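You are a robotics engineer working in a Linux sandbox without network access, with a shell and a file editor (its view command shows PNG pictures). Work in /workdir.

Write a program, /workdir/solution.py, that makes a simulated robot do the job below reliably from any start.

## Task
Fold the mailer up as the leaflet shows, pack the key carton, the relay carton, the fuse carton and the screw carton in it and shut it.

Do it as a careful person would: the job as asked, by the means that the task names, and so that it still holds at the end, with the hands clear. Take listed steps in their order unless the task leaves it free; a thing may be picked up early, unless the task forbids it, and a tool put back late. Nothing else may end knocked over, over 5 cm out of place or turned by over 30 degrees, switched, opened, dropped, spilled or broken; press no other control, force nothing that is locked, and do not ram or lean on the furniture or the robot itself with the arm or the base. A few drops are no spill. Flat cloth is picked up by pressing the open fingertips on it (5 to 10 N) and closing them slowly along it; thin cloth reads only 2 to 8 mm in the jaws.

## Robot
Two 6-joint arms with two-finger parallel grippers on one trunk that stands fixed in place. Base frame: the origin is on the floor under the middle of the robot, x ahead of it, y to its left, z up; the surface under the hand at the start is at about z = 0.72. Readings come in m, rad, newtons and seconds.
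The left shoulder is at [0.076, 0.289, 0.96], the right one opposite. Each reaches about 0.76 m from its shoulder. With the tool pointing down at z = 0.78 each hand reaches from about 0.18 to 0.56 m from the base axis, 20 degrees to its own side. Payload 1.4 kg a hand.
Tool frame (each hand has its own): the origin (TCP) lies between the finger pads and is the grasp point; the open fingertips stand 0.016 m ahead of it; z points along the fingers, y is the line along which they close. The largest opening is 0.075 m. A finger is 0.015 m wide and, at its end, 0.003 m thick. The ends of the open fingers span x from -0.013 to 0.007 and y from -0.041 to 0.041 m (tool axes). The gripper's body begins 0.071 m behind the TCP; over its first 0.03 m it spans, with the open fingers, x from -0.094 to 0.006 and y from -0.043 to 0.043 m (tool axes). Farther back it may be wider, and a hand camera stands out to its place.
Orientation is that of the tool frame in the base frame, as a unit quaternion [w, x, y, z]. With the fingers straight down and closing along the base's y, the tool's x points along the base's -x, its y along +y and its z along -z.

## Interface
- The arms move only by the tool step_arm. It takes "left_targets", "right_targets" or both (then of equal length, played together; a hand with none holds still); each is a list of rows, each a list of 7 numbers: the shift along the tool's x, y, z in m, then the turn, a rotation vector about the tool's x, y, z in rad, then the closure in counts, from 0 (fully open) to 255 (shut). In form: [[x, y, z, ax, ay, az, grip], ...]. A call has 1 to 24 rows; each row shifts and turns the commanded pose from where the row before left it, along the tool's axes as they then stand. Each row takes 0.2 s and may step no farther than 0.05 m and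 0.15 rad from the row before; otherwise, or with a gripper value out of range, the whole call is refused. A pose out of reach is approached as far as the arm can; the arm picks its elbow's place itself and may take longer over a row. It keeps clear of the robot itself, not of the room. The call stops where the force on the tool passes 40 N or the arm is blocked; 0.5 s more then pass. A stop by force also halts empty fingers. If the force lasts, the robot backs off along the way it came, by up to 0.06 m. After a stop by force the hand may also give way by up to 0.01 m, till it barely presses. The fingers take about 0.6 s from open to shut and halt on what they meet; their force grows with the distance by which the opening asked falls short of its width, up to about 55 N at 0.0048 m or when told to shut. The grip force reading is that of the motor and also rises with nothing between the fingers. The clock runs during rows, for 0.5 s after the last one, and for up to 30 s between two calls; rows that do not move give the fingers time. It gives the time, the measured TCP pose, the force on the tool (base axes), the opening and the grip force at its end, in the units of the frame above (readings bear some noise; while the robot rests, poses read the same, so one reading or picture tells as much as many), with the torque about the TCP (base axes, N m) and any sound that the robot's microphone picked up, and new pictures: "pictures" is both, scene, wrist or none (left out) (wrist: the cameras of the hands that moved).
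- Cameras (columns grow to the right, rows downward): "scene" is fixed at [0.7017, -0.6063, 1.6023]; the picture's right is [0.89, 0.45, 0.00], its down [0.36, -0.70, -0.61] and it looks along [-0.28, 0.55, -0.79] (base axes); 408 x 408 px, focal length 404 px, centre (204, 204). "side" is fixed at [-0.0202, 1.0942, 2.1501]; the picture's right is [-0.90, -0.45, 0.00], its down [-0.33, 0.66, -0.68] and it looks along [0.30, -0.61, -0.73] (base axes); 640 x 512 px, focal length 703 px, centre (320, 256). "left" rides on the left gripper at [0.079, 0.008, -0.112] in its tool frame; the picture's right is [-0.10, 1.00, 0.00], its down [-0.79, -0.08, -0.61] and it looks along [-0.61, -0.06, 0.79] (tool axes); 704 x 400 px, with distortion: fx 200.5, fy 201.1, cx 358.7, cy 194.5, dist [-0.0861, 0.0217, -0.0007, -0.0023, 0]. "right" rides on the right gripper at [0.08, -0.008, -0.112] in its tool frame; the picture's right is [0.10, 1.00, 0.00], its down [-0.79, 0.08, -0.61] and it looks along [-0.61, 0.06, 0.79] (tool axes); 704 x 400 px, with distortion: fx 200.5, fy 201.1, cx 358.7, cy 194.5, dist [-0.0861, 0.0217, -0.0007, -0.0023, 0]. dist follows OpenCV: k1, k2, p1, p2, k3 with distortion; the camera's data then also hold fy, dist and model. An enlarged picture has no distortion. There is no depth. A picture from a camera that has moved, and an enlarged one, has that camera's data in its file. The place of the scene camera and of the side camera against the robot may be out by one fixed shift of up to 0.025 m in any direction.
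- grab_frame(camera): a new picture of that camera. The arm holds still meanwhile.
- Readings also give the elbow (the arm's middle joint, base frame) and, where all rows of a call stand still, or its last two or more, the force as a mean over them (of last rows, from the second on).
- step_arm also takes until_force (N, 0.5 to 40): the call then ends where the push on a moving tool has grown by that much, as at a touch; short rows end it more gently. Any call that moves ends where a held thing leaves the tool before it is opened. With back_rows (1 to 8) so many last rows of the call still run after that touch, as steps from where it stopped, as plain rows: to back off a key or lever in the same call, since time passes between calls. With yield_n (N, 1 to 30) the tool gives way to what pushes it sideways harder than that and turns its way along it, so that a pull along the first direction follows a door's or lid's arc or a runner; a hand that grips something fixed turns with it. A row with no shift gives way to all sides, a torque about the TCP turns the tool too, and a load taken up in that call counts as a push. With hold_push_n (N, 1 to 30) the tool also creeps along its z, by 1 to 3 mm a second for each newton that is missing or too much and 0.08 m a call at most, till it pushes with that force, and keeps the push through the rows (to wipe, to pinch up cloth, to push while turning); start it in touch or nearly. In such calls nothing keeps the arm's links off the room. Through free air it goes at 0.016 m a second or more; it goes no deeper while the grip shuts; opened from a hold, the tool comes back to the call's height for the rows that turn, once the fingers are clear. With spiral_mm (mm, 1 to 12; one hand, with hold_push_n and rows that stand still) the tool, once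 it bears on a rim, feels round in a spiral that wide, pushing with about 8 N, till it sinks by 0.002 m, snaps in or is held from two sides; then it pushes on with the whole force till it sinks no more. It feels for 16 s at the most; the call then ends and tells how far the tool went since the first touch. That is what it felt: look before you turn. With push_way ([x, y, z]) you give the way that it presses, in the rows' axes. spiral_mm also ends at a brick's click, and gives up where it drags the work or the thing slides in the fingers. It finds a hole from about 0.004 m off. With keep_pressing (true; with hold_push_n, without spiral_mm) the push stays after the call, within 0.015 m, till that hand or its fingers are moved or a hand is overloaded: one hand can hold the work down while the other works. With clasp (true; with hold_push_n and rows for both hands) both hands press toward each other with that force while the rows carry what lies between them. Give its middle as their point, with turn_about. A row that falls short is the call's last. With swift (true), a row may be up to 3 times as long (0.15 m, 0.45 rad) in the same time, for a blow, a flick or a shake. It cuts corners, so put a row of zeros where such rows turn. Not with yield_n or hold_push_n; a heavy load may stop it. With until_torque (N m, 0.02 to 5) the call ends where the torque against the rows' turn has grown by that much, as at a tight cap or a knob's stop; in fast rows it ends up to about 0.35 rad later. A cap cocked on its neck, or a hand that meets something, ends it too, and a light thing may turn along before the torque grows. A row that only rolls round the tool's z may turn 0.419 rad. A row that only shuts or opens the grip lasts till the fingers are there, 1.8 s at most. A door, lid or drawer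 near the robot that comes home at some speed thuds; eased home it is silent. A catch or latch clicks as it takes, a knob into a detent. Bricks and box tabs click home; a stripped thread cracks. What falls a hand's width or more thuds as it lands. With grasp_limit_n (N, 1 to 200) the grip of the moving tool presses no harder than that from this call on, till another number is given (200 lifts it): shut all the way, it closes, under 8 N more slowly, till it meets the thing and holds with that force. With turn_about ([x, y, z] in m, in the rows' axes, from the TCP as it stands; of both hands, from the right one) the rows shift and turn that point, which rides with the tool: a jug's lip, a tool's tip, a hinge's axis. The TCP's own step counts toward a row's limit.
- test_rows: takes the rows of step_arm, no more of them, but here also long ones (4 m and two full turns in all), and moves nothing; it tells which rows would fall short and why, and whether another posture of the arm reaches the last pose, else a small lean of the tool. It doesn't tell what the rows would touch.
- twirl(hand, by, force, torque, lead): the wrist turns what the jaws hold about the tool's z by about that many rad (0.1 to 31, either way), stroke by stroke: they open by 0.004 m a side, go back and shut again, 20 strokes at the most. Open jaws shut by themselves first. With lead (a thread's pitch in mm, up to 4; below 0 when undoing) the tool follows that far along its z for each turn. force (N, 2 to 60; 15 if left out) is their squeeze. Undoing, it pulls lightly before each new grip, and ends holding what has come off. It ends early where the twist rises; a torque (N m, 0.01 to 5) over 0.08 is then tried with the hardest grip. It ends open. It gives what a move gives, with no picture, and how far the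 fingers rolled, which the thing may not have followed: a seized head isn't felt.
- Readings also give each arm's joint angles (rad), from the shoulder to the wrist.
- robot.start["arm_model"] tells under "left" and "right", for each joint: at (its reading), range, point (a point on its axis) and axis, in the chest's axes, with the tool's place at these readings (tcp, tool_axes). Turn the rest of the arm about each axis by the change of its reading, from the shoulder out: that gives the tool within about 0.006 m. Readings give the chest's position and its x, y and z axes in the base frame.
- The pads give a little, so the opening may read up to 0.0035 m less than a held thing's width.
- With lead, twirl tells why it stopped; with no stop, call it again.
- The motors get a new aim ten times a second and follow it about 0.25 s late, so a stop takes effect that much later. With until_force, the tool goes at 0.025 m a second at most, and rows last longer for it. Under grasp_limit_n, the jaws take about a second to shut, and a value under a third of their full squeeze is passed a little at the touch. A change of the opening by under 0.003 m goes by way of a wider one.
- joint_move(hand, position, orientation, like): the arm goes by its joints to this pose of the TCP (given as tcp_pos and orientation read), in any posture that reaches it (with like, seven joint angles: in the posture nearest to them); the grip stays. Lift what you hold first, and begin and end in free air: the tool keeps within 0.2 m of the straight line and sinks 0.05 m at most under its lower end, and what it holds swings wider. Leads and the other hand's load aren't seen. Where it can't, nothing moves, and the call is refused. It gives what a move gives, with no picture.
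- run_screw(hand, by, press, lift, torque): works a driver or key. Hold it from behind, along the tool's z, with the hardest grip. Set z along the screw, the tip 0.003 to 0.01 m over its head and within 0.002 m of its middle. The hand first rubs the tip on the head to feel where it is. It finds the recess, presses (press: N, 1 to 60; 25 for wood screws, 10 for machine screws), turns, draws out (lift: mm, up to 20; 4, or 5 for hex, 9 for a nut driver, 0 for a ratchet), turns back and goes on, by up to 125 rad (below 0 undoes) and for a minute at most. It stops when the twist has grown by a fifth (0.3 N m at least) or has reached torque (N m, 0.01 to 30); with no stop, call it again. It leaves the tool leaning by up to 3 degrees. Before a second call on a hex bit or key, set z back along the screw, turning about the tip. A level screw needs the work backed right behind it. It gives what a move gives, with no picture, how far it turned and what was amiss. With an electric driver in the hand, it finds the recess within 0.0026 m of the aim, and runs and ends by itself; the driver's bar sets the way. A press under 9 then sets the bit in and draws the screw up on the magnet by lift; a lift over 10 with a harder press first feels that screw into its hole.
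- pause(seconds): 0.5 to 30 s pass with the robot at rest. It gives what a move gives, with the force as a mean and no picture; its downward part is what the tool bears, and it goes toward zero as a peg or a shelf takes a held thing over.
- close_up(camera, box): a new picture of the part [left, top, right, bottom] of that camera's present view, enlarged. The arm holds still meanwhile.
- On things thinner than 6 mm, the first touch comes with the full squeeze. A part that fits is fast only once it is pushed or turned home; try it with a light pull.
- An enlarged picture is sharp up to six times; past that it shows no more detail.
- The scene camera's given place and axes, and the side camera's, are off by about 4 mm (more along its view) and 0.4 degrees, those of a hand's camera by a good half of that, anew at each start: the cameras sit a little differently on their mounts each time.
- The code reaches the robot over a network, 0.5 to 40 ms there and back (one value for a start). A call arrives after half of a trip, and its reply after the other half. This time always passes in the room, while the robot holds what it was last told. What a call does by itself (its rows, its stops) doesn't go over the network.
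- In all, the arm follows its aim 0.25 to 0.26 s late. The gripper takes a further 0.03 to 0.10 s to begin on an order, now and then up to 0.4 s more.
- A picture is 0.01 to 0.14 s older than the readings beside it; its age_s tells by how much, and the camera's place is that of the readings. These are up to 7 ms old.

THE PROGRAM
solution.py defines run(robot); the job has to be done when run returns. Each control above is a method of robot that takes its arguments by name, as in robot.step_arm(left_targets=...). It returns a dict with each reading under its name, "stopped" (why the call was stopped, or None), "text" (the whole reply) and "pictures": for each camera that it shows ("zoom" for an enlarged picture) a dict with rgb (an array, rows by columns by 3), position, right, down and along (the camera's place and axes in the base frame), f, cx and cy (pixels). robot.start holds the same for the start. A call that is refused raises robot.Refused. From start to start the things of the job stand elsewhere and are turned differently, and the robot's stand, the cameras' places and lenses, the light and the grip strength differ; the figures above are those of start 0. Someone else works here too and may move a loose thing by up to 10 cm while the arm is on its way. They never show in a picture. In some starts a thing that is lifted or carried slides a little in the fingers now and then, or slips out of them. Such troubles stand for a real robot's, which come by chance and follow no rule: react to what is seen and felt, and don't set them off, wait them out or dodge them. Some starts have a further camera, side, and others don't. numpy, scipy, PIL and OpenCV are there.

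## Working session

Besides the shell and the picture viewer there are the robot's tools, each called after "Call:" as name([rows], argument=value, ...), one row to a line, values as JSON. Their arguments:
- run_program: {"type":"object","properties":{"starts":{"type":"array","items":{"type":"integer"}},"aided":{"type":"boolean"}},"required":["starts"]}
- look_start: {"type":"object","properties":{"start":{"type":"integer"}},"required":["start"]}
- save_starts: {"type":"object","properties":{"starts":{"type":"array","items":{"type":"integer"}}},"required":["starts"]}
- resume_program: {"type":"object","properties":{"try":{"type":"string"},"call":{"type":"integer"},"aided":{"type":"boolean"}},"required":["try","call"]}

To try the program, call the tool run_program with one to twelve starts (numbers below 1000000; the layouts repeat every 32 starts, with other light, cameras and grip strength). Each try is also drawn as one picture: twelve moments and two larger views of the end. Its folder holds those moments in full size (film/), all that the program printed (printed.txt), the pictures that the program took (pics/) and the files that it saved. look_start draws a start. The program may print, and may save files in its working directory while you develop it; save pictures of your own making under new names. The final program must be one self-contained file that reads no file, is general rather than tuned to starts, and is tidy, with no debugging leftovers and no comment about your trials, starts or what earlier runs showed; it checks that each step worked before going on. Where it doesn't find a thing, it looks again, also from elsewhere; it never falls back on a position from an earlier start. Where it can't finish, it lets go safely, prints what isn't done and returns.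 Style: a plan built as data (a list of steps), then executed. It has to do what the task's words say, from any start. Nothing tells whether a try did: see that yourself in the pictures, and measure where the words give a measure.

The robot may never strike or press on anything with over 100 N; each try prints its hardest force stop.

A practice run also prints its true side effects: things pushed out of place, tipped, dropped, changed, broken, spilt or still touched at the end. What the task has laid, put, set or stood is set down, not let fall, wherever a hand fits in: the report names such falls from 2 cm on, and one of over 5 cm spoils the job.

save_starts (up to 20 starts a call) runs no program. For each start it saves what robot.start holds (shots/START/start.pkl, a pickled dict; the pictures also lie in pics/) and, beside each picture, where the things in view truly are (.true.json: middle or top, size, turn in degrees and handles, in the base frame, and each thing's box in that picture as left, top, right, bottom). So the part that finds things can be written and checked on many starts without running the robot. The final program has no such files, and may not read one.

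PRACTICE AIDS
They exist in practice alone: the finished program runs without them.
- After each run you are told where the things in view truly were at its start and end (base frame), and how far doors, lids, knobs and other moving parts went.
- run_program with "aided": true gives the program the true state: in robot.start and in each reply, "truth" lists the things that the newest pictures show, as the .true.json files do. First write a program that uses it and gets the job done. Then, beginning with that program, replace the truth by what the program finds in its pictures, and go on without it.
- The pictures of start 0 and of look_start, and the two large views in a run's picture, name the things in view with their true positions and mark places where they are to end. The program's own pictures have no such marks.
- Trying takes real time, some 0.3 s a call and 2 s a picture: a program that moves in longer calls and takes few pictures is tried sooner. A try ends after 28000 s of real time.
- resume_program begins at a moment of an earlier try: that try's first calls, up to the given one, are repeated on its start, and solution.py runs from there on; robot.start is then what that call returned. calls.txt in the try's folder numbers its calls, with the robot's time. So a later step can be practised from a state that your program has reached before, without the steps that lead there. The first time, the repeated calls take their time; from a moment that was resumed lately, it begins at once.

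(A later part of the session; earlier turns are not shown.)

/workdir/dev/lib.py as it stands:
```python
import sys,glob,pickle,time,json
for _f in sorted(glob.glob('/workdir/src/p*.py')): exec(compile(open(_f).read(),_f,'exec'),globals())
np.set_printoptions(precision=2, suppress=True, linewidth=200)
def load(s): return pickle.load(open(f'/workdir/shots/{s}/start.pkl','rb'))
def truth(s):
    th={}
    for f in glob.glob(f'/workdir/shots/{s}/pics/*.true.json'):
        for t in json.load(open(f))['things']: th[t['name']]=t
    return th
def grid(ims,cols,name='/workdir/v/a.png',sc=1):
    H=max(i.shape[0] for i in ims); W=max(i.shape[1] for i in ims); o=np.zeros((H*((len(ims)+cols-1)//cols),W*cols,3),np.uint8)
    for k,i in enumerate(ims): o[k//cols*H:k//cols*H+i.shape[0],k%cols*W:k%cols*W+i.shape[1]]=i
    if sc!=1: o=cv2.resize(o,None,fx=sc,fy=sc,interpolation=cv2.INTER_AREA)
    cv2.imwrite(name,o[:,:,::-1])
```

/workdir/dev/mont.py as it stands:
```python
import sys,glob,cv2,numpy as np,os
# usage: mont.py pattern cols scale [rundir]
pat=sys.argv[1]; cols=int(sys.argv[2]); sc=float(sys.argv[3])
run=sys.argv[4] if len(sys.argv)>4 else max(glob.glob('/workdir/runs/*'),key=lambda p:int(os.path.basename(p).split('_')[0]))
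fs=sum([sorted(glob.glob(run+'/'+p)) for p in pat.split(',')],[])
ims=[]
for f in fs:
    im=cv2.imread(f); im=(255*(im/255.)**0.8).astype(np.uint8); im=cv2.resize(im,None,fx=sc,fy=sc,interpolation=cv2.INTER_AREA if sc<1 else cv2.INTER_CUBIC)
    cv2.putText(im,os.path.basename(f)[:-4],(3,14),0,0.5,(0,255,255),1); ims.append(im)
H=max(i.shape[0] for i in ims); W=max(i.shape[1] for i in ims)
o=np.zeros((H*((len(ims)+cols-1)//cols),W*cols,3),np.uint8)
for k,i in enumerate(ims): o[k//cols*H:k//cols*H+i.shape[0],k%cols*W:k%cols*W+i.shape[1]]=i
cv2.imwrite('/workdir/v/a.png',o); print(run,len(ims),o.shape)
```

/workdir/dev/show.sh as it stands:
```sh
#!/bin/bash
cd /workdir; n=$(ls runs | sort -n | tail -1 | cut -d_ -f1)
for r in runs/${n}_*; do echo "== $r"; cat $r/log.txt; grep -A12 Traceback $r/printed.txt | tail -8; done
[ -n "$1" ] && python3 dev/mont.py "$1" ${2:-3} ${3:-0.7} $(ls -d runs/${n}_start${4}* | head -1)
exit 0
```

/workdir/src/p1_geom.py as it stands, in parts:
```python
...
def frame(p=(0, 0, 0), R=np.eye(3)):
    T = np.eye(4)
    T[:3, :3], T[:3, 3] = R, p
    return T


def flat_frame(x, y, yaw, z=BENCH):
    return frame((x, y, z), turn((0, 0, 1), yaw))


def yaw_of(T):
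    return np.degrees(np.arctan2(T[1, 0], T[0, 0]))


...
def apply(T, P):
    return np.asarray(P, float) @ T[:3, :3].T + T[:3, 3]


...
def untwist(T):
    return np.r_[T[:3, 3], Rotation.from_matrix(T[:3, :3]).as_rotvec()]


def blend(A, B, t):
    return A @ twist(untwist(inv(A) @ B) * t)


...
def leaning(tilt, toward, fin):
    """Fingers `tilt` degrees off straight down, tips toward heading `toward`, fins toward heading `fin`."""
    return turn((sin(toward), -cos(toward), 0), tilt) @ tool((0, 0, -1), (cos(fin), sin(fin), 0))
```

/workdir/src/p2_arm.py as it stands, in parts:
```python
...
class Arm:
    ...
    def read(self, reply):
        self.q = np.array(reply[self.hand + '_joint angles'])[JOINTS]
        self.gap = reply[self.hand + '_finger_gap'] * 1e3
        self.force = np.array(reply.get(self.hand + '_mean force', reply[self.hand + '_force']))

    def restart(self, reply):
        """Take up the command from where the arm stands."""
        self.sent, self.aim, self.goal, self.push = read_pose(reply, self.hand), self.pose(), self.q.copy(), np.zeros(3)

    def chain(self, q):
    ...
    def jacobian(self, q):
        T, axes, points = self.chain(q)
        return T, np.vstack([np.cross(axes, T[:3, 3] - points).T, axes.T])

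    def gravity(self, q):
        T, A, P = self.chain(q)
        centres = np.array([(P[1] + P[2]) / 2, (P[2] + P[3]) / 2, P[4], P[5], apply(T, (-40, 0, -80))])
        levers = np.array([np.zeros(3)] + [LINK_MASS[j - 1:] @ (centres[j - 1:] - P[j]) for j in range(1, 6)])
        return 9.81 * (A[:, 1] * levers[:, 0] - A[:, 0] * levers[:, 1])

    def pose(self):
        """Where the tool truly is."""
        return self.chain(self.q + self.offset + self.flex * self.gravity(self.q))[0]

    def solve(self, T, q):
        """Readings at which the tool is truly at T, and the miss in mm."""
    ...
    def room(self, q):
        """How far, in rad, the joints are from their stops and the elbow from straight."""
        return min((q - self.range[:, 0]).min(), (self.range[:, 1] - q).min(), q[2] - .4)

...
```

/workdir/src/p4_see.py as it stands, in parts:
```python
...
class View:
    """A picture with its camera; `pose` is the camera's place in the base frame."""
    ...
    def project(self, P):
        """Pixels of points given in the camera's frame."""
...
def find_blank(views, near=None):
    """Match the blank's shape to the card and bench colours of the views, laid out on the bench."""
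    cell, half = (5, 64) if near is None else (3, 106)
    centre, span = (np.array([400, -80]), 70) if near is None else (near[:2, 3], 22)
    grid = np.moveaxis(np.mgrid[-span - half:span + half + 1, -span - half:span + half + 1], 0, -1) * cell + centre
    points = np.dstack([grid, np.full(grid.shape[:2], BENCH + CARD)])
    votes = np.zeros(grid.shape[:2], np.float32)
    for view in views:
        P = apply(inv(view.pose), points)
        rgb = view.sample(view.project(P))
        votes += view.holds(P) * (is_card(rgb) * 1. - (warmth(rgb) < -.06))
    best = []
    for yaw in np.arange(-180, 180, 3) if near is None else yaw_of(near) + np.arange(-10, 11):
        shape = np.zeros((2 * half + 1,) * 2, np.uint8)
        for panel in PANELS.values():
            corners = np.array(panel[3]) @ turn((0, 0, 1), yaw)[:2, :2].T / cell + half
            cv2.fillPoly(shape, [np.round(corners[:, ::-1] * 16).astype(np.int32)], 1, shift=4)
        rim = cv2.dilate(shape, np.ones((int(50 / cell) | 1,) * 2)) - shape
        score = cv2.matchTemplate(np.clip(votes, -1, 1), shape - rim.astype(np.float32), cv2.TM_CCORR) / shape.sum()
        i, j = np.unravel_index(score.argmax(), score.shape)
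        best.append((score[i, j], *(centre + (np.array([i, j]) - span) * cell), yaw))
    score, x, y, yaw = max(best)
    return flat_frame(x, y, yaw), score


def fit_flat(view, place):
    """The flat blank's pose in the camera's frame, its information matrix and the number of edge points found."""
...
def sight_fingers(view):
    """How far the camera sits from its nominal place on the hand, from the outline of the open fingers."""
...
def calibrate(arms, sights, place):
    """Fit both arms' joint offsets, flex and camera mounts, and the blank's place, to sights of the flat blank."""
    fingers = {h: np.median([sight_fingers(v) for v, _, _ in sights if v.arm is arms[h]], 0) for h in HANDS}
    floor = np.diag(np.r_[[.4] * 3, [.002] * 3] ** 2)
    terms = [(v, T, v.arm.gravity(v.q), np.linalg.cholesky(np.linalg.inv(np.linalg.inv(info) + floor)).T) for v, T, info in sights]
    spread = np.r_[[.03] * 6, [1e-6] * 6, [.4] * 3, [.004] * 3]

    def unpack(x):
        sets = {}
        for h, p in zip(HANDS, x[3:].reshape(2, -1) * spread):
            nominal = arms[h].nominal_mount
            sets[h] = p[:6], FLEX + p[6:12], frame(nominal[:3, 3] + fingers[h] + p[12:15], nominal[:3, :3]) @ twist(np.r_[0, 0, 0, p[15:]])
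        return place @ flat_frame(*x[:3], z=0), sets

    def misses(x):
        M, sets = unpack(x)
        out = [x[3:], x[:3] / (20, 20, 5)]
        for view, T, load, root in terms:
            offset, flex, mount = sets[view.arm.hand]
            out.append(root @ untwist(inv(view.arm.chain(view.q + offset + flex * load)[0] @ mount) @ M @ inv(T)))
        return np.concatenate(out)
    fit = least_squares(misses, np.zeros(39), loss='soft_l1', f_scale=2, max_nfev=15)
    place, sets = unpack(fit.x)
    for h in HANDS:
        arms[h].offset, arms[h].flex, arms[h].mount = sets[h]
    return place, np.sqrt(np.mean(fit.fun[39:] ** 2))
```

```bash
cd /workdir/src; sed -i 's/yaw_of(near) + np.arange(-10, 11)/yaw_of(near) + np.arange(-18, 19, 1.5)/' p4_see.py; cat > p6_rig.py <<'E'
# ---------------------------------------------------------------- moving


class Trouble(Exception):
    """A step cannot be done."""


def to(p=None, R=None, push=(0, 0, 0), opening=None, tip=None, speed=None):
    """A waypoint: where the tool's point `tip` goes, the tool's orientation, its push in N and the opening."""
    return dict(p=p, R=R, push=np.array(push, float), opening=opening, tip=tip, speed=speed)


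def rows_between(A, B, opening):
    v = untwist(inv(A) @ B)
    n = int(max(np.linalg.norm(v[:3]) / 49, np.linalg.norm(v[3:]) / .148)) + 1
    grip = int(round(255 * (1 - opening / OPEN)))
    return [[*map(float, Rotation.from_rotvec(-v[3:] * i / n).apply(v[:3] / n / 1e3)), *map(float, v[3:] / n), grip] for i in range(n)]


class Rig:
    """The robot: both arms, moved along waypoints, and its cameras."""

    def __init__(self, robot):
        self.robot = robot
        self.arms = {h: Arm(robot.start, h) for h in HANDS}
        self.clicks, self.lags = 0, []

    def call(self, control, **arguments):
        reply = getattr(self.robot, control)(**arguments)
        if 'left_tcp_pos' in reply:
            for arm in self.arms.values():
                arm.read(reply)
        return reply

    def views(self, reply):
        return [View(picture, self.arms.get(name)) for name, picture in reply['pictures'].items()]

    def look(self, *cameras):
        return [self.views(self.call('grab_frame', camera=c))[0] for c in cameras]

    def rows(self, arm, path, place, speed, spin):
        rows = []
        for point in path:
            arm.tip = arm.tip if point['tip'] is None else np.array(point['tip'], float)
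            arm.opening = arm.opening if point['opening'] is None else point['opening']
            A, push = arm.aim @ frame(arm.tip), place[:3, :3] @ point['push']
            B = frame(A[:3, 3] if point['p'] is None else apply(place, point['p']),
                      A[:3, :3] if point['R'] is None else place[:3, :3] @ point['R'])
            v = untwist(inv(A) @ B)
            n = int(max(np.linalg.norm(v[:3]) / (point['speed'] or speed), np.linalg.norm(v[3:]) / spin,
                        np.linalg.norm(push - arm.push) / 4) * .999) + 1
            for t in np.arange(1, n + 1) / n:
                arm.aim = blend(A, B, t) @ frame(-arm.tip)
                command = arm.command(arm.aim, arm.push + (push - arm.push) * t)
                rows += rows_between(arm.sent, command, arm.opening)
                arm.sent = command
            arm.push = push
        return rows

    def move(self, place, paths, speed=35, spin=.13, wait=1, **options):
        """Play waypoints, given per hand in the frame `place`. Tells whether they ran to their end."""
        rows = {h: self.rows(self.arms[h], p if isinstance(p, list) else [p], place, speed, spin) for h, p in paths.items()}
        n = max(map(len, rows.values())) + wait
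        for r in rows.values():
            r += [[0] * 6 + r[-1][6:]] * (n - len(r))
        for i in range(0, n, 24):
            reply = self.call('step_arm', **{h + '_targets': r[i:i + 24] for h, r in rows.items()}, **options)
            if reply['stopped'] or 'out of reach' in reply['text']:
                for h in rows:
                    self.arms[h].restart(reply)
                return False
        return True

E
cd /workdir/dev; cat >> lib.py <<'E'
def short(n):
    S={'mailer front wall':'F','mailer back wall':'B','mailer lid':'lid','mailer tuck flap':'tuck'}
    return S.get(n) or ''.join(w[0] for w in n.split()[1:])
def ints(v): return '['+','.join(str(int(round(x))) for x in v)+']'
class X(Rig):
    def __init__(s,robot,state=None):
        s.full=open('full.txt','w'); s.out=open('log.txt','w'); s.robot=robot
        if state:
            s.__dict__.update(pickle.load(open(state,'rb'))); return
        s.calls=0; s.th={}; s.new={}; Rig.__init__(s,robot); s.note(robot.start)
        s.cams={k:View(v) for k,v in robot.start['pictures'].items() if k not in HANDS}
        s.start=[n for n in range(32) if np.abs(np.array(truth(n)['mailer']['centre'])-s.th['mailer']['centre']).max()<.0015][0] if s.th else None
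    def p(s,*a): print(*a,file=s.out,flush=True)
    def note(s,r):
        s.full.write(r['text']+'\n\n'); s.full.flush(); s.r=r
        if r.get('truth'): s.new={t['name']:t for t in r['truth']}; s.th.update(s.new)
    def call(s,c,**k):
        s.calls+=1; r=Rig.call(s,c,**k); s.note(r); return r
    def save(s,name):
        pickle.dump({k:v for k,v in s.__dict__.items() if k not in('full','out','robot','r')},open(name+'.st','wb')); s.p('SAVED',name,'call',s.calls)
    def calib(s):
        st=s.robot.start; V=[View(p,s.arms.get(n)) for n,p in st['pictures'].items()]; M,_=find_blank(V); sights=[]
        def add(V,M):
            for v in V:
                if v.arm:
                    T,info,n=fit_flat(v,find_blank([v],M)[0])
                    if n>100: sights.append((v,T,info))
                    else: s.p('few',n)
        add(V,M); M,e=calibrate(s.arms,sights,M); c=flat_frame(np.clip(M[0,3],350,400),np.clip(M[1,3],-120,0),0)
        for a in s.arms.values(): a.restart(st)
        for dx,dy,z,tilt,tow,fin in((-20,150,130,0,0,90),(30,160,100,25,20,135),(-30,140,70,10,45,45),(10,150,70,30,90,10)):
            ok=s.move(c,{h:to((dx,-a.side*dy,z),leaning(tilt,tow*a.side,fin*a.side)) for h,a in s.arms.items()},wait=2)
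            if not ok: s.p('calib move failed',s.r['text'][:300])
            add(s.look(*HANDS),M)
        M,e=calibrate(s.arms,sights,M); s.M=M; m=s.th['mailer']
        s.p('cal',round(e,2),ints(M[:2,3]-np.array(m['centre'][:2])*1e3),round(yaw_of(M)-m['yaw'],1),*[f"off{ints(a.offset*1e3)} fl{ints(a.flex*1e6)}" for a in s.arms.values()])
        for a in s.arms.values(): a.aim=a.pose()
        pickle.dump(sights,open('sights.pkl','wb'))
    def tip(s,h,T=None):
        a=s.arms[h]; return apply(inv(s.M)@(a.pose() if T is None else T),a.tip)
    def go(s,L=None,R=None,tag='',**k):
        P={h:p for h,p in zip(HANDS,(L,R)) if p is not None}; ok=s.move(s.M,P,**k); r=s.r; o=f"{tag} t={r['t']} "
        for h in P:
            a=s.arms[h]; o+=f"{h[0].upper()}{ints(s.tip(h))} e{ints(s.tip(h)-s.tip(h,a.aim))} F{ints(s.M[:3,:3].T@a.force)} "
            if a.room(a.goal)<.03: o+=f'!!room{a.goal} '
            if abs(a.gap-a.opening)>1.5: o+=f"gap{a.gap:.1f} "
        if r['stopped']: o+='STOP '+r['stopped'][11:90]
        extra=[l for l in r['text'].split('\n') if not l.startswith(('left_','right_','t:','chest','stopped')) and 'joints allow' not in l]
        if extra: o+=' | '+' '.join(extra)[:300]
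        s.p(o); return ok
    def angles(s):
        o=' '.join(f"{short(n)}={t['now']:.0f}" for n,t in sorted(s.new.items()) if 'now' in t and abs(t['now'])>0.6)
        if 'mailer' in s.new:
            m=s.new['mailer']; o+=f" M{ints(apply(inv(s.M),np.array(m['centre'])*1e3))},{m['yaw']-yaw_of(s.M):.0f},{m['tilt']}"
        return o
    def wz(s,name,h,box=(200,40,520,280)):
        r=s.call('close_up',camera=h,box=list(box)); cv2.imwrite(name+'.png',r['pictures']['zoom']['rgb'][:,:,::-1]); s.p('   ',name,s.angles())
    def pic(s,name,h):
        v=s.look(h)[0]; cv2.imwrite(name+'.png',v.rgb[:,:,::-1]); s.p('   ',name,s.angles()); pickle.dump((v,s.M,s.new,{k:(a.pose(),a.gap) for k,a in s.arms.items()}),open(name+'.view','wb')); return v
    def zoom(s,name,p=(0,0,30),half=60,cam='scene'):
        c=s.cams[cam]; u=c.project(apply(inv(c.pose)@s.M,p)); s.wz(name,cam,[int(u[0]-half),int(u[1]-half),int(u[0]+half),int(u[1]+half)])
    def setM(s):
        m=s.th['mailer']; s.M=flat_frame(*np.array(m['centre'][:2])*1e3,m['yaw'])
E
python3 -c "
from lib import *
for s in range(32):
    m=truth(s)['mailer']; print(s,ints(np.array(m['centre'][:2])*1e3),m['yaw'],end=' | ')
"
cat > /workdir/solution.py <<'E'
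import sys; sys.path.insert(0,'/workdir/dev')
from lib import *
def run(robot):
    x=X(robot); x.calib(); x.save('s0')
    RL=leaning(32,15,90)
    if x.start==28: R,t,op=leaning(7,90,180),(1,30,16),60
    else: R,t,op=leaning(0,90,-90),(6,0,16),30
    if x.start!=28: R=leaning(2,90,180); t=(1,20,16); op=60; R=leaning(12,90,180); op=40
    x.go(to((-70,10,40),RL,opening=0),to((60,-130,40),R,opening=op,tip=t),tag='pre')
    x.go(to((-70,10,10)),to((60,-130,8)),speed=10,tag='low')
    x.go(to((-70,10,3),push=(0,0,-16)),to((60,-129,0),push=(0,0,-2)),speed=4,tag='press',wait=2)
    x.wz('z00','right')
    x.go(R=to((60,-124,0),push=(0,7,-1)),speed=2,tag='push',wait=2)
    x.wz('z01','right')
    x.save('s1')
    x.go(R=[to((60,-124,4),push=(0,7,1))],speed=4,tag='up4');x.wz('z02','right')
    x.go(R=[to((60,-123,12),push=(0,6,1))],speed=4,tag='up12');x.wz('z03','right')
    x.go(R=[to((60,-112,20),push=(0,3,0))],speed=5,tag='fw');x.wz('z04','right')
    x.go(R=[to((60,-95,30),push=(0,1,0))],speed=5,tag='fw');x.wz('z05','right')
    x.save('s2')
E
```

```text
0 [413,-100] -116.0 | 1 [371,-68] 26.0 | 2 [378,18] -111.0 | 3 [421,-14] -101.0 | 4 [416,-79] -95.0 | 5 [450,-71] 13.0 | 6 [478,12] -132.0 | 7 [376,-102] -134.0 | 8 [404,-93] -116.0 | 9 [409,7] -70.0 | 10 [415,-19] -94.0 | 11 [312,-54] -87.0 | 12 [471,-148] -122.0 | 13 [430,-64] -120.0 | 14 [447,11] -122.0 | 15 [357,-35] -78.0 | 16 [346,-36] -97.0 | 17 [330,34] -76.0 | 18 [308,-212] -132.0 | 19 [339,-33] -102.0 | 20 [415,-109] -95.0 | 21 [422,-2] -82.0 | 22 [328,-35] -109.0 | 23 [384,-185] -110.0 | 24 [310,35] -117.0 | 25 [407,8] -116.0 | 26 [355,25] -106.0 | 27 [419,-52] -100.0 | 28 [373,-120] -91.0 | 29 [379,-306] -109.0 | 30 [455,-141] 12.0 | 31 [407,0] -122.0 | 
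```

Call:
run_program(starts=[28,4], aided=true)

```text
start 28: the program ran to its end; ended at 27 s after 26 calls; force stops 0; side effects: kit box is still touched; picture: runs/016_start28/film.png
truly, at the start (base frame, m): mailer middle [0.373, -0.12, 0.721], turned -91.0 degrees; key carton middle [0.305, 0.154, 0.728], turned -101.0 degrees; mailer inside top [0.377, -0.12, 0.723], turned -91.0 degrees; relay carton middle [0.5, 0.094, 0.73], turned -6.0 degrees; fuse carton middle [0.466, -0.332, 0.728], turned -17.0 degrees; screw carton middle [0.334, -0.416, 0.728], turned -169.0 degrees; mailer left front ear middle [0.283, 0.009, 0.721], turned to -0.0 degrees (shut 90.0, open 0.0); mailer left outer wall middle [0.375, 0.015, 0.721], turned to 0.0 degrees (shut 90.0, open 0.0); mailer left wall top middle [0.376, 0.05, 0.721], turned to 0.0 degrees (shut 90.0, open 0.0); mailer right front ear middle [0.28, -0.246, 0.721], turned to -0.0 degrees (shut 90.0, open 0.0); mailer front wall middle [0.28, -0.119, 0.721], turned to 0.0 degrees (shut 90.0, open 0.0); mailer right outer wall middle [0.371, -0.255, 0.721], turned to 0.0 degrees (shut 90.0, open 0.0); mailer left inner wall middle [0.376, 0.084, 0.721], turned to 0.0 degrees (shut 90.0, open 0.0); mailer right wall top middle [0.371, -0.29, 0.721], turned to 0.0 degrees (shut 90.0, open 0.0); mailer right inner wall middle [0.37, -0.324, 0.721], turned to 0.0 degrees (shut 90.0, open 0.0); mailer right back ear middle [0.463, -0.249, 0.721], turned to 0.0 degrees (shut 90.0, open 0.0)
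truly, at the end (base frame, m): mailer middle [0.377, -0.12, 0.721], turned -89.0 degrees; key carton middle [0.305, 0.154, 0.728], turned -101.0 degrees; mailer inside top [0.381, -0.12, 0.723], turned -89.0 degrees; relay carton middle [0.5, 0.094, 0.73], turned -6.0 degrees; fuse carton middle [0.466, -0.332, 0.728], turned -17.0 degrees; screw carton middle [0.334, -0.416, 0.728], turned -169.0 degrees; mailer left outer wall middle [0.375, 0.015, 0.721], turned to 0.0 degrees (shut 90.0, open 0.0); mailer front wall middle [0.284, -0.122, 0.722], turned to 0.1 degrees (shut 90.0, open 0.0); mailer left wall top middle [0.374, 0.049, 0.722], turned to -0.0 degrees (shut 90.0, open 0.0); mailer left back ear middle [0.467, 0.008, 0.722], turned to 0.0 degrees (shut 90.0, open 0.0); mailer right front ear middle [0.286, -0.249, 0.722], turned to -0.0 degrees (shut 90.0, open 0.0); mailer left front ear middle [0.283, 0.006, 0.722], turned to 0.0 degrees (shut 90.0, open 0.0); mailer right outer wall middle [0.378, -0.255, 0.722], turned to 0.0 degrees (shut 90.0, open 0.0); mailer left inner wall middle [0.374, 0.084, 0.722], turned to -0.0 degrees (shut 90.0, open 0.0); mailer back wall middle [0.47, -0.119, 0.721], turned to 0.0 degrees (shut 90.0, open 0.0); mailer right wall top middle [0.379, -0.29, 0.722], turned to 0.0 degrees (shut 90.0, open 0.0)
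truly, parts that move: mailer left front ear turns from 90 (shut) to 0 (open) degrees: -0 at the start, -0 to -0 on the way, 0 at the end; mailer left outer wall turns from 90 (shut) to 0 (open) degrees: 0 at the start, 0 to 0 on the way, 0 at the end; mailer left wall top turns from 90 (shut) to 0 (open) degrees: 0 at the start, 0 to 0 on the way, -0 at the end; mailer right front ear turns from 90 (shut) to 0 (open) degrees: -0 at the start, -0 to -0 on the way, -0 at the end; mailer front wall turns from 90 (shut) to 0 (open) degrees: 0 at the start, 0 to 3.6 on the way, 0.1 at the end; mailer right outer wall turns from 90 (shut) to 0 (open) degrees: 0 at the start, 0 to 0 on the way, 0 at the end; mailer left inner wall turns from 90 (shut) to 0 (open) degrees: 0 at the start, 0 to 0 on the way, -0 at the end; mailer right wall top turns from 90 (shut) to 0 (open) degrees: 0 at the start, 0 to 0 on the way, 0 at the end

start 4: the program ran to its end; ended at 28 s after 26 calls; force stops 0; side effects: kit box is still touched; picture: runs/016_start4/film.png
truly, at the start (base frame, m): mailer middle [0.416, -0.079, 0.721], turned -95.0 degrees; key carton middle [0.417, 0.318, 0.728], turned -143.0 degrees; mailer inside top [0.42, -0.079, 0.723], turned -95.0 degrees; relay carton middle [0.53, 0.238, 0.73], turned -26.0 degrees; fuse carton middle [0.547, -0.324, 0.728], turned 35.0 degrees; screw carton middle [0.354, -0.48, 0.728], turned -142.0 degrees; mailer left front ear middle [0.335, 0.056, 0.721], turned to -0.0 degrees (shut 90.0, open 0.0); mailer front wall middle [0.323, -0.071, 0.721], turned to 0.0 degrees (shut 90.0, open 0.0); mailer left outer wall middle [0.427, 0.056, 0.721], turned to 0.0 degrees (shut 90.0, open 0.0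); mailer left wall top middle [0.43, 0.091, 0.721], turned to 0.0 degrees (shut 90.0, open 0.0); mailer right front ear middle [0.314, -0.198, 0.721], turned to -0.0 degrees (shut 90.0, open 0.0); mailer left inner wall middle [0.433, 0.125, 0.721], turned to 0.0 degrees (shut 90.0, open 0.0); mailer right outer wall middle [0.405, -0.213, 0.721], turned to 0.0 degrees (shut 90.0, open 0.0); mailer right wall top middle [0.402, -0.248, 0.721], turned to 0.0 degrees (shut 90.0, open 0.0); mailer right inner wall middle [0.399, -0.282, 0.721], turned to 0.0 degrees (shut 90.0, open 0.0); mailer left back ear middle [0.518, 0.041, 0.721], turned to 0.0 degrees (shut 90.0, open 0.0)
truly, at the end (base frame, m): mailer middle [0.416, -0.079, 0.721], turned -95.0 degrees; key carton middle [0.417, 0.318, 0.728], turned -143.0 degrees; mailer inside top [0.42, -0.079, 0.723], turned -95.0 degrees; relay carton middle [0.53, 0.238, 0.73], turned -26.0 degrees; fuse carton middle [0.547, -0.324, 0.728], turned 35.0 degrees; screw carton middle [0.354, -0.48, 0.728], turned -142.0 degrees; mailer left outer wall middle [0.427, 0.056, 0.721], turned to 0.0 degrees (shut 90.0, open 0.0); mailer front wall middle [0.323, -0.071, 0.721], turned to 0.0 degrees (shut 90.0, open 0.0); mailer left wall top middle [0.43, 0.091, 0.722], turned to -0.0 degrees (shut 90.0, open 0.0); mailer right front ear middle [0.314, -0.198, 0.722], turned to -0.0 degrees (shut 90.0, open 0.0); mailer left back ear middle [0.518, 0.041, 0.721], turned to 0.0 degrees (shut 90.0, open 0.0); mailer left front ear middle [0.335, 0.056, 0.722], turned to 0.0 degrees (shut 90.0, open 0.0); mailer right outer wall middle [0.405, -0.213, 0.721], turned to -0.0 degrees (shut 90.0, open 0.0); mailer back wall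 middle [0.509, -0.086, 0.721], turned to 0.0 degrees (shut 90.0, open 0.0); mailer left inner wall middle [0.433, 0.125, 0.722], turned to -0.0 degrees (shut 90.0, open 0.0); mailer right wall top middle [0.402, -0.248, 0.721], turned to -0.0 degrees (shut 90.0, open 0.0)
truly, parts that move: mailer left front ear turns from 90 (shut) to 0 (open) degrees: -0 at the start, -0 to -0 on the way, 0 at the end; mailer front wall turns from 90 (shut) to 0 (open) degrees: 0 at the start, 0 to 0 on the way, 0 at the end; mailer left outer wall turns from 90 (shut) to 0 (open) degrees: 0 at the start, 0 to 0 on the way, 0 at the end; mailer left wall top turns from 90 (shut) to 0 (open) degrees: 0 at the start, 0 to 0 on the way, -0 at the end; mailer right front ear turns from 90 (shut) to 0 (open) degrees: -0 at the start, -0 to -0 on the way, -0 at the end; mailer left inner wall turns from 90 (shut) to 0 (open) degrees: 0 at the start, 0 to 0 on the way, -0 at the end; mailer right outer wall turns from 90 (shut) to 0 (open) degrees: 0 at the start, 0 to 0 on the way, -0 at the end; mailer right wall top turns from 90 (shut) to 0 (open) degrees: 0 at the start, 0 to 0 on the way, -0 at the end
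```

```bash
cd /workdir; dev/show.sh 'z*.png' 3 0.6 28
```

```text
== runs/016_start28
calib move failed t: 6.6
left_tcp_pos: [0.393, 0.052, 0.836]
left_orientation: [0.118, 0.877, 0.448, 0.125]
left_force: [1.1, -2.8, -1.3]
left_torque: [0.0, 0.05, 0.0]
left_finger_gap: 0.0754
left_grasp_force: 0.1
left_joint angles: [0.813, 0.457, 0.0, 1.936, 0.445, 1.742, -1.41]
left_elbow: [0.1509, 0.2021, 1.199]
r
cal 0.9 [-2,-3] -0.9 off[27,7,-14,-29,25,-78] fl[0,-1,4,4,4,4] off[-8,-11,4,2,16,64] fl[0,0,3,4,4,4]
SAVED s0 call 12
pre t=16.9 L[-71,11,43] e[-1,1,3] F[0,-1,1] R[61,-131,41] e[1,-1,1] F[0,0,1] 
low t=18.4 L[-71,13,14] e[-1,3,4] F[0,0,1] R[62,-132,7] e[2,-2,-1] F[0,1,1] 
press t=20.2 L[-80,9,0] e[-10,-1,-3] F[-1,-1,19] R[63,-131,1] e[3,-2,1] F[0,-1,6] 
    z00  M[-3,2,1],1,0
push t=21.7 R[64,-117,2] e[4,7,2] F[3,-8,2] 
    z01  M[-3,5,1],2,0
SAVED s1 call 18
up4 t=22.6 R[64,-115,6] e[4,9,2] F[2,-5,-2] 
    z02 F=4 M[-3,5,1],3,0
up12 t=23.9 R[43,-80,22] e[-17,43,10] F[0,-1,0] 
    z03  M[-3,6,1],3,0
fw t=25.3 R[50,-87,26] e[-10,25,6] F[-1,1,-1] 
    z04  M[-3,6,1],3,0
fw t=26.8 R[56,-85,34] e[-4,10,4] F[0,0,0] 
    z05  M[-3,6,1],3,0
SAVED s2 call 26
== runs/016_start4
cal 0.8 [-2,22] 3.9 off[-51,16,-16,96,25,6] fl[0,0,4,4,4,4] off[55,-21,-2,-67,-11,-4] fl[0,1,4,4,4,4]
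SAVED s0 call 12
pre t=18.1 L[-69,11,40] e[1,1,0] F[0,0,-1] R[59,-130,41] e[-1,0,1] F[-2,0,0] 
low t=19.6 L[-70,8,10] e[0,-2,0] F[0,1,0] R[61,-131,7] e[1,-1,-1] F[0,-1,1] 
press t=21.4 L[-74,2,-2] e[-4,-8,-5] F[1,1,17] R[62,-132,-3] e[2,-3,-3] F[0,-1,2] 
    z00  M[21,2,1],-4,0
push t=22.9 R[59,-127,-3] e[-1,-3,-3] F[0,-10,-1] 
    z01  M[21,2,1],-4,0
SAVED s1 call 18
up4 t=23.9 R[59,-126,-2] e[-1,-2,-6] F[0,-8,-7] 
    z02  M[21,2,1],-4,0
up12 t=25.3 R[38,-81,31] e[-22,42,19] F[0,0,1] 
    z03  M[21,2,1],-4,0
fw t=26.7 R[48,-89,30] e[-12,23,10] F[0,-1,0] 
    z04  M[21,2,1],-4,0
fw t=28.3 R[54,-86,36] e[-6,9,6] F[1,-1,0] 
    z05  M[21,2,1],-4,0
SAVED s2 call 26
runs/016_start28 6 (476, 1266, 3)
```

```bash
cd /workdir; grep -B1 -A3 "out of reach" runs/016_start28/full.txt | cut -c1-400; python3 dev/mont.py 'z0[0-2].png' 3 0.8 runs/016_start28; cp v/a.png v/b.png; python3 dev/mont.py 'z0[0-2].png' 3 0.8 runs/016_start4; python3 -c "
import cv2,numpy as np
cv2.imwrite('v/a.png',np.vstack([cv2.imread('v/b.png'),cv2.imread('v/a.png')]))"
```

```text
right_elbow: [0.0856, -0.2945, 1.2214]
right hand out of reach, approached as far as the arm can: row 7 (row 7: joint 6 at its end (1 is at the shoulder); short by 0.012 m and 0.122 rad)
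left joints allow a turn about the tool's z of: [0.524, -3.665]
right joints allow a turn about the tool's z of: [4.363, 0.0]
chest position: [-0.0001, -0.0002, 0.9601]
runs/016_start28 3 (318, 1689, 3)
runs/016_start4 3 (318, 1689, 3)
```

View /workdir/v/a.png

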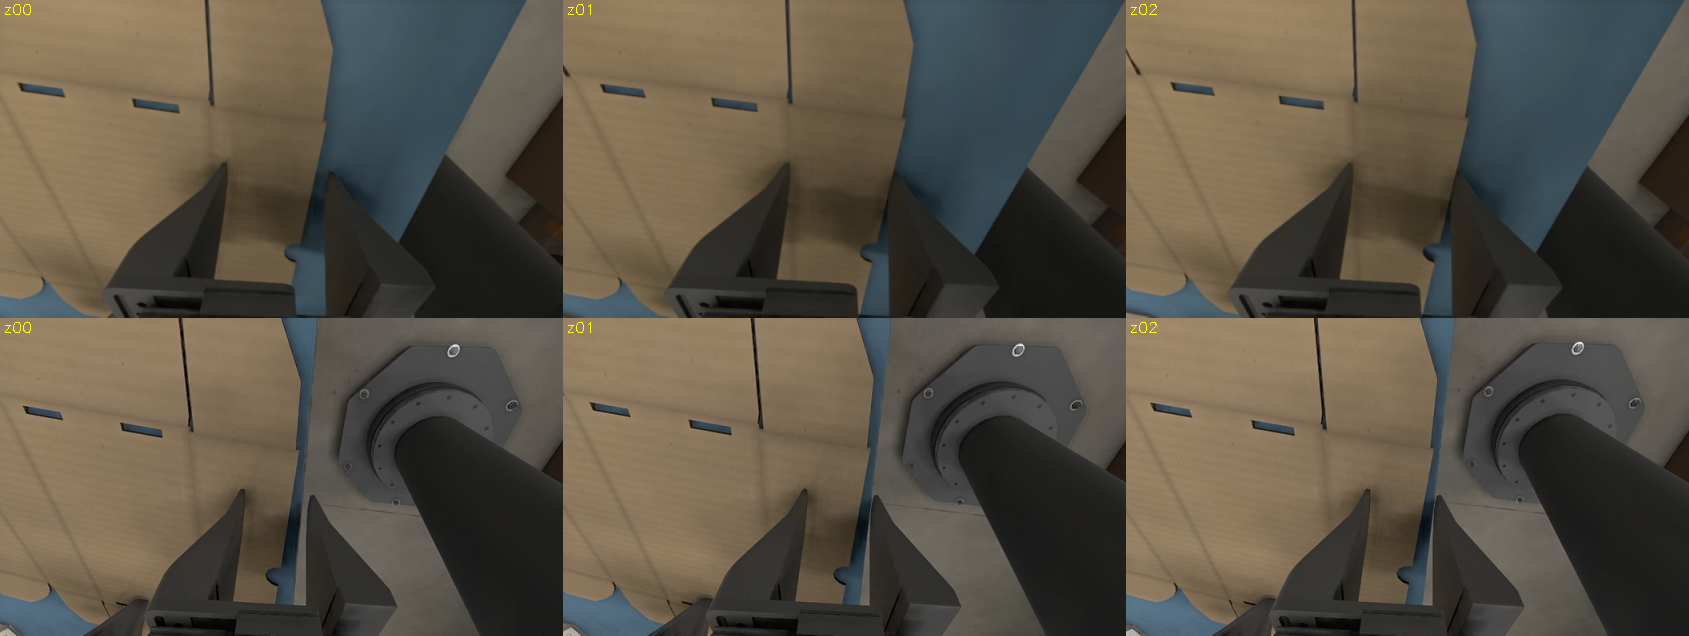

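```bash
cd /workdir/dev; cat > t4.py <<'E'
from lib import *
for s in (4,28):
    S=pickle.load(open(f'/workdir/runs/016_start{s}/sights.pkl','rb')); arms={v.arm.hand:v.arm for v,_,_ in S}
    m=truth(s)['mailer']; G=flat_frame(*np.array(m['centre'][:2])*1e3,m['yaw'])
    for v,T,info in S:
        a=v.arm; e=untwist(inv(G)@a.chain(v.q+FLEX*a.gravity(v.q))[0]@a.nominal_mount@T); e2=untwist(inv(G)@a.chain(v.q+a.offset+a.flex*a.gravity(v.q))[0]@a.mount@T)
        print(a.hand[0],v.q,e[:3].round(),np.degrees(e[3:]).round(1),e2[:3].round(1),np.degrees(e2[3:]).round(1),np.sqrt(np.diag(np.linalg.inv(info)))[:3],sight_fingers(v))
    t0=time.time(); M,e=calibrate(arms,S,G); print(time.time()-t0,e,untwist(inv(G)@M),[ints(a.offset*1e3) for a in arms.values()])
E
python3 t4.py
```

```text
r [0.42 0.09 1.56 1.51 1.56 0.42] [ 23. -23. -22.] [-4.3 -2.8  0.7] [-21.6  -4.4  -0.7] [0.  0.2 4.1] [2.02 1.48 0.61] [ 2.53  0.19 -4.  ]
l [0.8  0.35 1.41 1.37 1.57 0.79] [33. -2. 13.] [ 2.6 -4.2  0.5] [-20.7  -4.9  -0.9] [-0.1  0.2  3.7] [1.56 1.21 0.8 ] [-2.58 -0.85  0.56]
l [ 0.72  0.59  1.48  0.96  1.55 -0.91] [20. -1. 10.] [ 3.1 -3.9  0.5] [-20.2  -3.8   0.1] [-0.  -0.   3.8] [0.43 0.62 0.32] [-2.5  -0.86  0.68]
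r [ 0.34  0.39  1.84  0.98  1.58 -1.18] [ 12. -18. -17.] [-4.5 -2.8  0.7] [-20.8  -4.2   0.4] [-0.1  0.   4. ] [0.41 0.59 0.3 ] [ 2.61  0.18 -3.94]
l [ 0.7   0.36  2.13  0.13  1.68 -1.74] [14. -4. 21.] [ 3.5 -3.7  0.2] [-22.   -3.7   1.5] [-0.  0.  4.] [0.37 0.43 0.28] [-2.52 -0.88  0.71]
r [ 0.26  0.2   2.38  0.18  1.55 -2.04] [  7. -14. -24.] [-4.6 -2.3  0.1] [-21.7  -3.5  -0.1] [0.  0.  3.7] [0.41 0.45 0.32] [ 2.61  0.2  -3.87]
l [ 0.67  0.57  1.76  0.53  1.52 -0.17] [14. -6. 12.] [ 3.2 -3.8  0.4] [-21.2  -4.    0. ] [-0.  -0.   3.9] [0.43 0.46 0.21] [-2.49 -0.86  0.66]
r [ 0.28  0.43  2.04  0.58  1.5  -0.45] [  7. -12. -18.] [-4.8 -2.3  0.4] [-21.9  -3.6   0.5] [-0.1  0.1  3.8] [0.39 0.46 0.21] [ 2.6   0.18 -3.98]
l [0.35 0.69 1.68 0.49 1.05 0.16] [ 7. -4.  9.] [ 4.3 -2.7  0.3] [-21.6  -3.5   0.1] [-0.1 -0.1  4. ] [0.29 0.3  0.17] [-2.6  -0.85  0.72]
r [-0.04  0.7   1.72  0.79  1.05 -0.16] [ -1. -13. -10.] [-5.3 -0.9  0.6] [-20.9  -3.7  -0.4] [ 0.  -0.1  3.9] [0.28 0.31 0.19] [ 2.59  0.15 -4.01]
0.9766035079956055 0.7982254269299085 [-21.19  -3.84   0.     0.     0.     0.07] ['[55,-22,-2,-67,-11,-4]', '[-50,17,-16,96,25,6]']
r [0.22 0.15 1.63 1.36 1.56 0.22] [ -5. -22.  -4.] [-1.1  0.5  3.7] [ 2.2 -3.4 -0.8] [ 0.   0.  -0.7] [1.45 1.23 0.49] [-3.93  0.44 -0.25]
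l [0.85 0.46 1.31 1.36 1.58 0.85] [-21.  -6.  -9.] [-2.9  1.1  4.9] [ 3.1 -3.  -0.2] [ 0.  -0.1 -1.2] [1.37 1.12 0.54] [-0.11 -0.59  2.18]
l [ 0.78  0.67  1.38  1.11  1.54 -0.73] [-16.  -1.  -6.] [-2.9  1.1  5.1] [ 3.4 -2.9  0.9] [-0.1 -0.1 -1. ] [0.43 0.57 0.28] [ 0.04 -0.61  2.12]
r [ 0.27  0.2   2.08  0.87  1.56 -1.33] [ -1. -14.  -4.] [-0.6  0.7  3.5] [ 3.1 -2.5 -0.2] [ 0.   0.  -0.8] [0.43 0.6  0.29] [-3.9   0.42 -0.58]
l [ 0.81  0.46  1.94  0.45  1.74 -1.41] [-11.   2.  -5.] [-2.9 -0.7  4.8] [ 3.7 -1.3  1.1] [ 0.1 -0.2 -0.7] [0.42 0.48 0.29] [ 0.06 -0.59  2.05]
r [ 0.19  0.03  2.5   0.24  1.52 -2.05] [  1. -10.  -4.] [-0.1 -0.4  3.5] [ 3.1 -2.   0.6] [-0.   0.1 -0.9] [0.39 0.47 0.28] [-3.89  0.39 -0.54]
l [0.73 0.62 1.69 0.67 1.55 0.  ] [-12.  -1.  -6.] [-3.8  0.4  5. ] [ 3.4 -2.9 -0.3] [-0.2 -0.1 -0.8] [0.35 0.39 0.2 ] [ 0.04 -0.57  2.3 ]
r [ 0.18  0.27  2.25  0.48  1.46 -0.63] [  0. -16.  -4.] [-0.2  0.2  3.6] [ 2.4 -2.2  0.5] [ 0.   0.2 -0.8] [0.44 0.46 0.19] [-3.91  0.42 -0.46]
l [0.42 0.66 1.74 0.5  1.09 0.36] [-5. -2. -0.] [-5.6 -0.   4.3] [ 3.3 -1.6 -1.2] [-0.1  0.  -0.8] [0.27 0.31 0.17] [-0.04 -0.56  2.24]
r [-0.13  0.61  1.84  0.77  1.04 -0.37] [  2. -16.  -5.] [1.1 0.5 2.9] [ 4.3 -2.4 -0.5] [-0.2 -0.3 -0.9] [0.3  0.31 0.17] [-4.01  0.42 -0.3 ]
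0.981194257736206 0.904283138772668 [ 3.14 -2.34  0.    0.    0.   -0.01] ['[-8,-11,4,2,16,64]', '[27,7,-14,-29,25,-79]']
```

```bash
cd /workdir/dev; cat > t5.py <<'E'
from lib import *
O=[]
for s in range(32):
    st=load(s); arms={h:Arm(st,h) for h in HANDS}; m=truth(s)['mailer']; G=flat_frame(*np.array(m['centre'][:2])*1e3,m['yaw'])
    for h,a in arms.items():
        v=View(st['pictures'][h],a); T,info,n=fit_flat(v,find_blank([v],G)[0]); mt=frame(sight_fingers(v))@a.nominal_mount
        C=G@inv(T)@inv(mt); q,e=a.solve(C,a.q); O.append(q-a.q)
O=np.array(O)*1e3
for k in(0,1): print(O[k::2].mean(0),O[k::2].std(0))
print(np.corrcoef(O.T)); print(np.round(O[:16]).astype(int).T)
print(a.gravity(a.q))
E
python3 t5.py
```

```text
[  2.69  -2.24 -19.52  -4.09   1.26 -14.73] [20.39 36.76 43.21 51.14 26.93 36.66]
[ -0.92   3.09 -25.97   4.75   5.38  -1.1 ] [14.59 36.81 40.7  45.31 23.6  38.95]
[[ 1.   -0.51  0.49 -0.56  0.36  0.12]
 [-0.51  1.   -0.99  0.98  0.33 -0.34]
 [ 0.49 -0.99  1.   -0.99 -0.35  0.36]
 [-0.56  0.98 -0.99  1.    0.31 -0.3 ]
 [ 0.36  0.33 -0.35  0.31  1.   -0.03]
 [ 0.12 -0.34  0.36 -0.3  -0.03  1.  ]]
[[   8    4   27  -26  -16   -9    1  -29  -41   21   16  -17  -10   14   13    9]
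 [  26  -19    5   13  -10   19   31  -35   75  -59  -40   32   22  -19  -20  -48]
 [ -58   -1  -25  -31   -9  -48  -55   16 -110   33   24  -60  -45    4    3   24]
 [  36  -23    1   21   -7   28   31  -47  117  -64  -50   49   14  -23  -30  -59]
 [  32    0   41  -34  -43   20   29  -31   31   -4    4  -21  -51   37    5   14]
 [ -29  -12  -47  -35  -24   68  -33  -28  -48   34   31    4  -10   92   50   14]]
[   0.   6159.14 5054.54  164.35   18.59   -0.34]
```

```bash
cd /workdir/dev; cat >> t5.py <<'E'
E=[];Q=[]
for s in range(32):
    st=load(s)
    for k,h in enumerate(HANDS):
        a=Arm(st,h); E.append(a.jacobian(a.q)[1]@O[2*s+k]/1e3); Q.append(a.q)
E=np.array(E); E[:,3:]*=1e3; print(E.mean(0),E.std(0)); print(np.corrcoef(E.T)); print(np.mean(Q[::2],0),np.std(Q[::2],0),np.mean(Q[1::2],0))
w,V=np.linalg.eigh(np.cov(O.T)); print(np.sqrt(w)); print(V.T)
E
python3 t5.py | tail -16
```

```text
[   0.   6159.14 5054.54  164.35   18.59   -0.34]
[  4.93  -1.25   4.37  -7.06 -22.7   -8.58] [ 3.18  5.84  0.96 34.46 36.01 40.39]
[[ 1.    0.67 -0.39  0.51  0.4   0.01]
 [ 0.67  1.   -0.39  0.82  0.16 -0.03]
 [-0.39 -0.39  1.   -0.39  0.07  0.08]
 [ 0.51  0.82 -0.39  1.    0.13 -0.11]
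 [ 0.4   0.16  0.07  0.13  1.    0.04]
 [ 0.01 -0.03  0.08 -0.11  0.04  1.  ]]
[0.45 0.32 1.51 1.31 1.57 0.45] [0.43 0.12 0.13 0.08 0.01 0.42] [0.19 0.25 1.6  1.29 1.56 0.19]
[ 4.11  5.14 10.02 26.62 36.16 76.76]
[[-0.07 -0.61 -0.76 -0.2  -0.01  0.02]
 [-0.18  0.6  -0.28 -0.73  0.03  0.04]
 [-0.85 -0.16  0.19  0.02  0.46 -0.07]
 [-0.48  0.02  0.02  0.1  -0.87  0.09]
 [ 0.04 -0.08  0.08 -0.16 -0.13 -0.97]
 [-0.12  0.48 -0.55  0.63  0.11 -0.21]]
```

```bash
cd /workdir/src; python3 - <<'E'
s=open('p4_see.py').read()
s=s.replace("spread = np.r_[[.03] * 6,","spread = np.r_[[.1] * 6,")
s=s.replace("""        for view, T, load, root in terms:
""","""        for h, (J, load) in rest.items():
            out.append(J @ (sets[h][0] + sets[h][1] * load) / (4, 6, 3, .04, .04, .04))
        for view, T, load, root in terms:
""")
s=s.replace("""    def unpack(x):
        sets""","""    rest = {h: (arm.jacobian(arm.at)[1], arm.gravity(arm.at)) for h, arm in arms.items()}

    def unpack(x):
        sets""").replace("fit.fun[39:]","fit.fun[51:]")
open('p4_see.py','w').write(s)
E
cd ../dev; python3 t4.py | grep "\['"; sed -i 's/(30,160,100,25,20,135)/(50,160,100,25,20,120)/' lib.py
cat > /workdir/solution.py <<'E'
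import sys; sys.path.insert(0,'/workdir/dev')
from lib import *
def run(robot):
    x=X(robot); x.calib(); x.save('s0')
    if x.start==28: p,out,fin=(40,-51.5),-90,180
    else: p,out,fin=(163,0),0,90
    R=lambda t: leaning(t,out+180,fin)
    sy=np.sign(R(0)[:2,1]@[cos(out),sin(out)]); t=(1,-39*sy,16)
    x.go(to((-150,0,150)),to((*p,40),R(3.3),opening=75,tip=t),tag='pre')
    x.go(R=to((*p,8)),speed=10,tag='low')
    x.go(R=to((*p,3),push=(0,0,-18)),speed=4,tag='press',wait=2)
    x.wz('z00','right')
    x.go(R=to((*p,3),push=(0,0,-18),opening=0),tag='pinch',wait=6,grasp_limit_n=8)
    x.wz('z01','right')
    x.save('s1')
    t=(1,-(x.arms['right'].gap/2+1.5)*sy,16)
    for k,a in enumerate((-5,-15,-30,-45)):
        x.go(R=to((*p,3),R(a),push=(0,0,-18),tip=t),spin=.05,tag=f'roll{a}'); x.wz(f'z1{k}','right')
    x.save('s2')
    x.go(R=to((*p,3),push=(0,0,-10),opening=75),tag='open',wait=3)
    x.go(R=to((*p,50)),tag='up'); x.wz('z20','right')
E
```

```text
0.9794816970825195 1.0493009630550194 [-13.11  -3.09   0.     0.     0.     0.06] ['[33,-43,13,-68,-14,-14]', '[-37,46,-45,104,26,9]']
1.1010503768920898 0.9048962285180965 [ 2.41 -1.82  0.    0.    0.   -0.01] ['[-6,-8,1,2,17,66]', '[25,6,-14,-29,24,-80]']
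```

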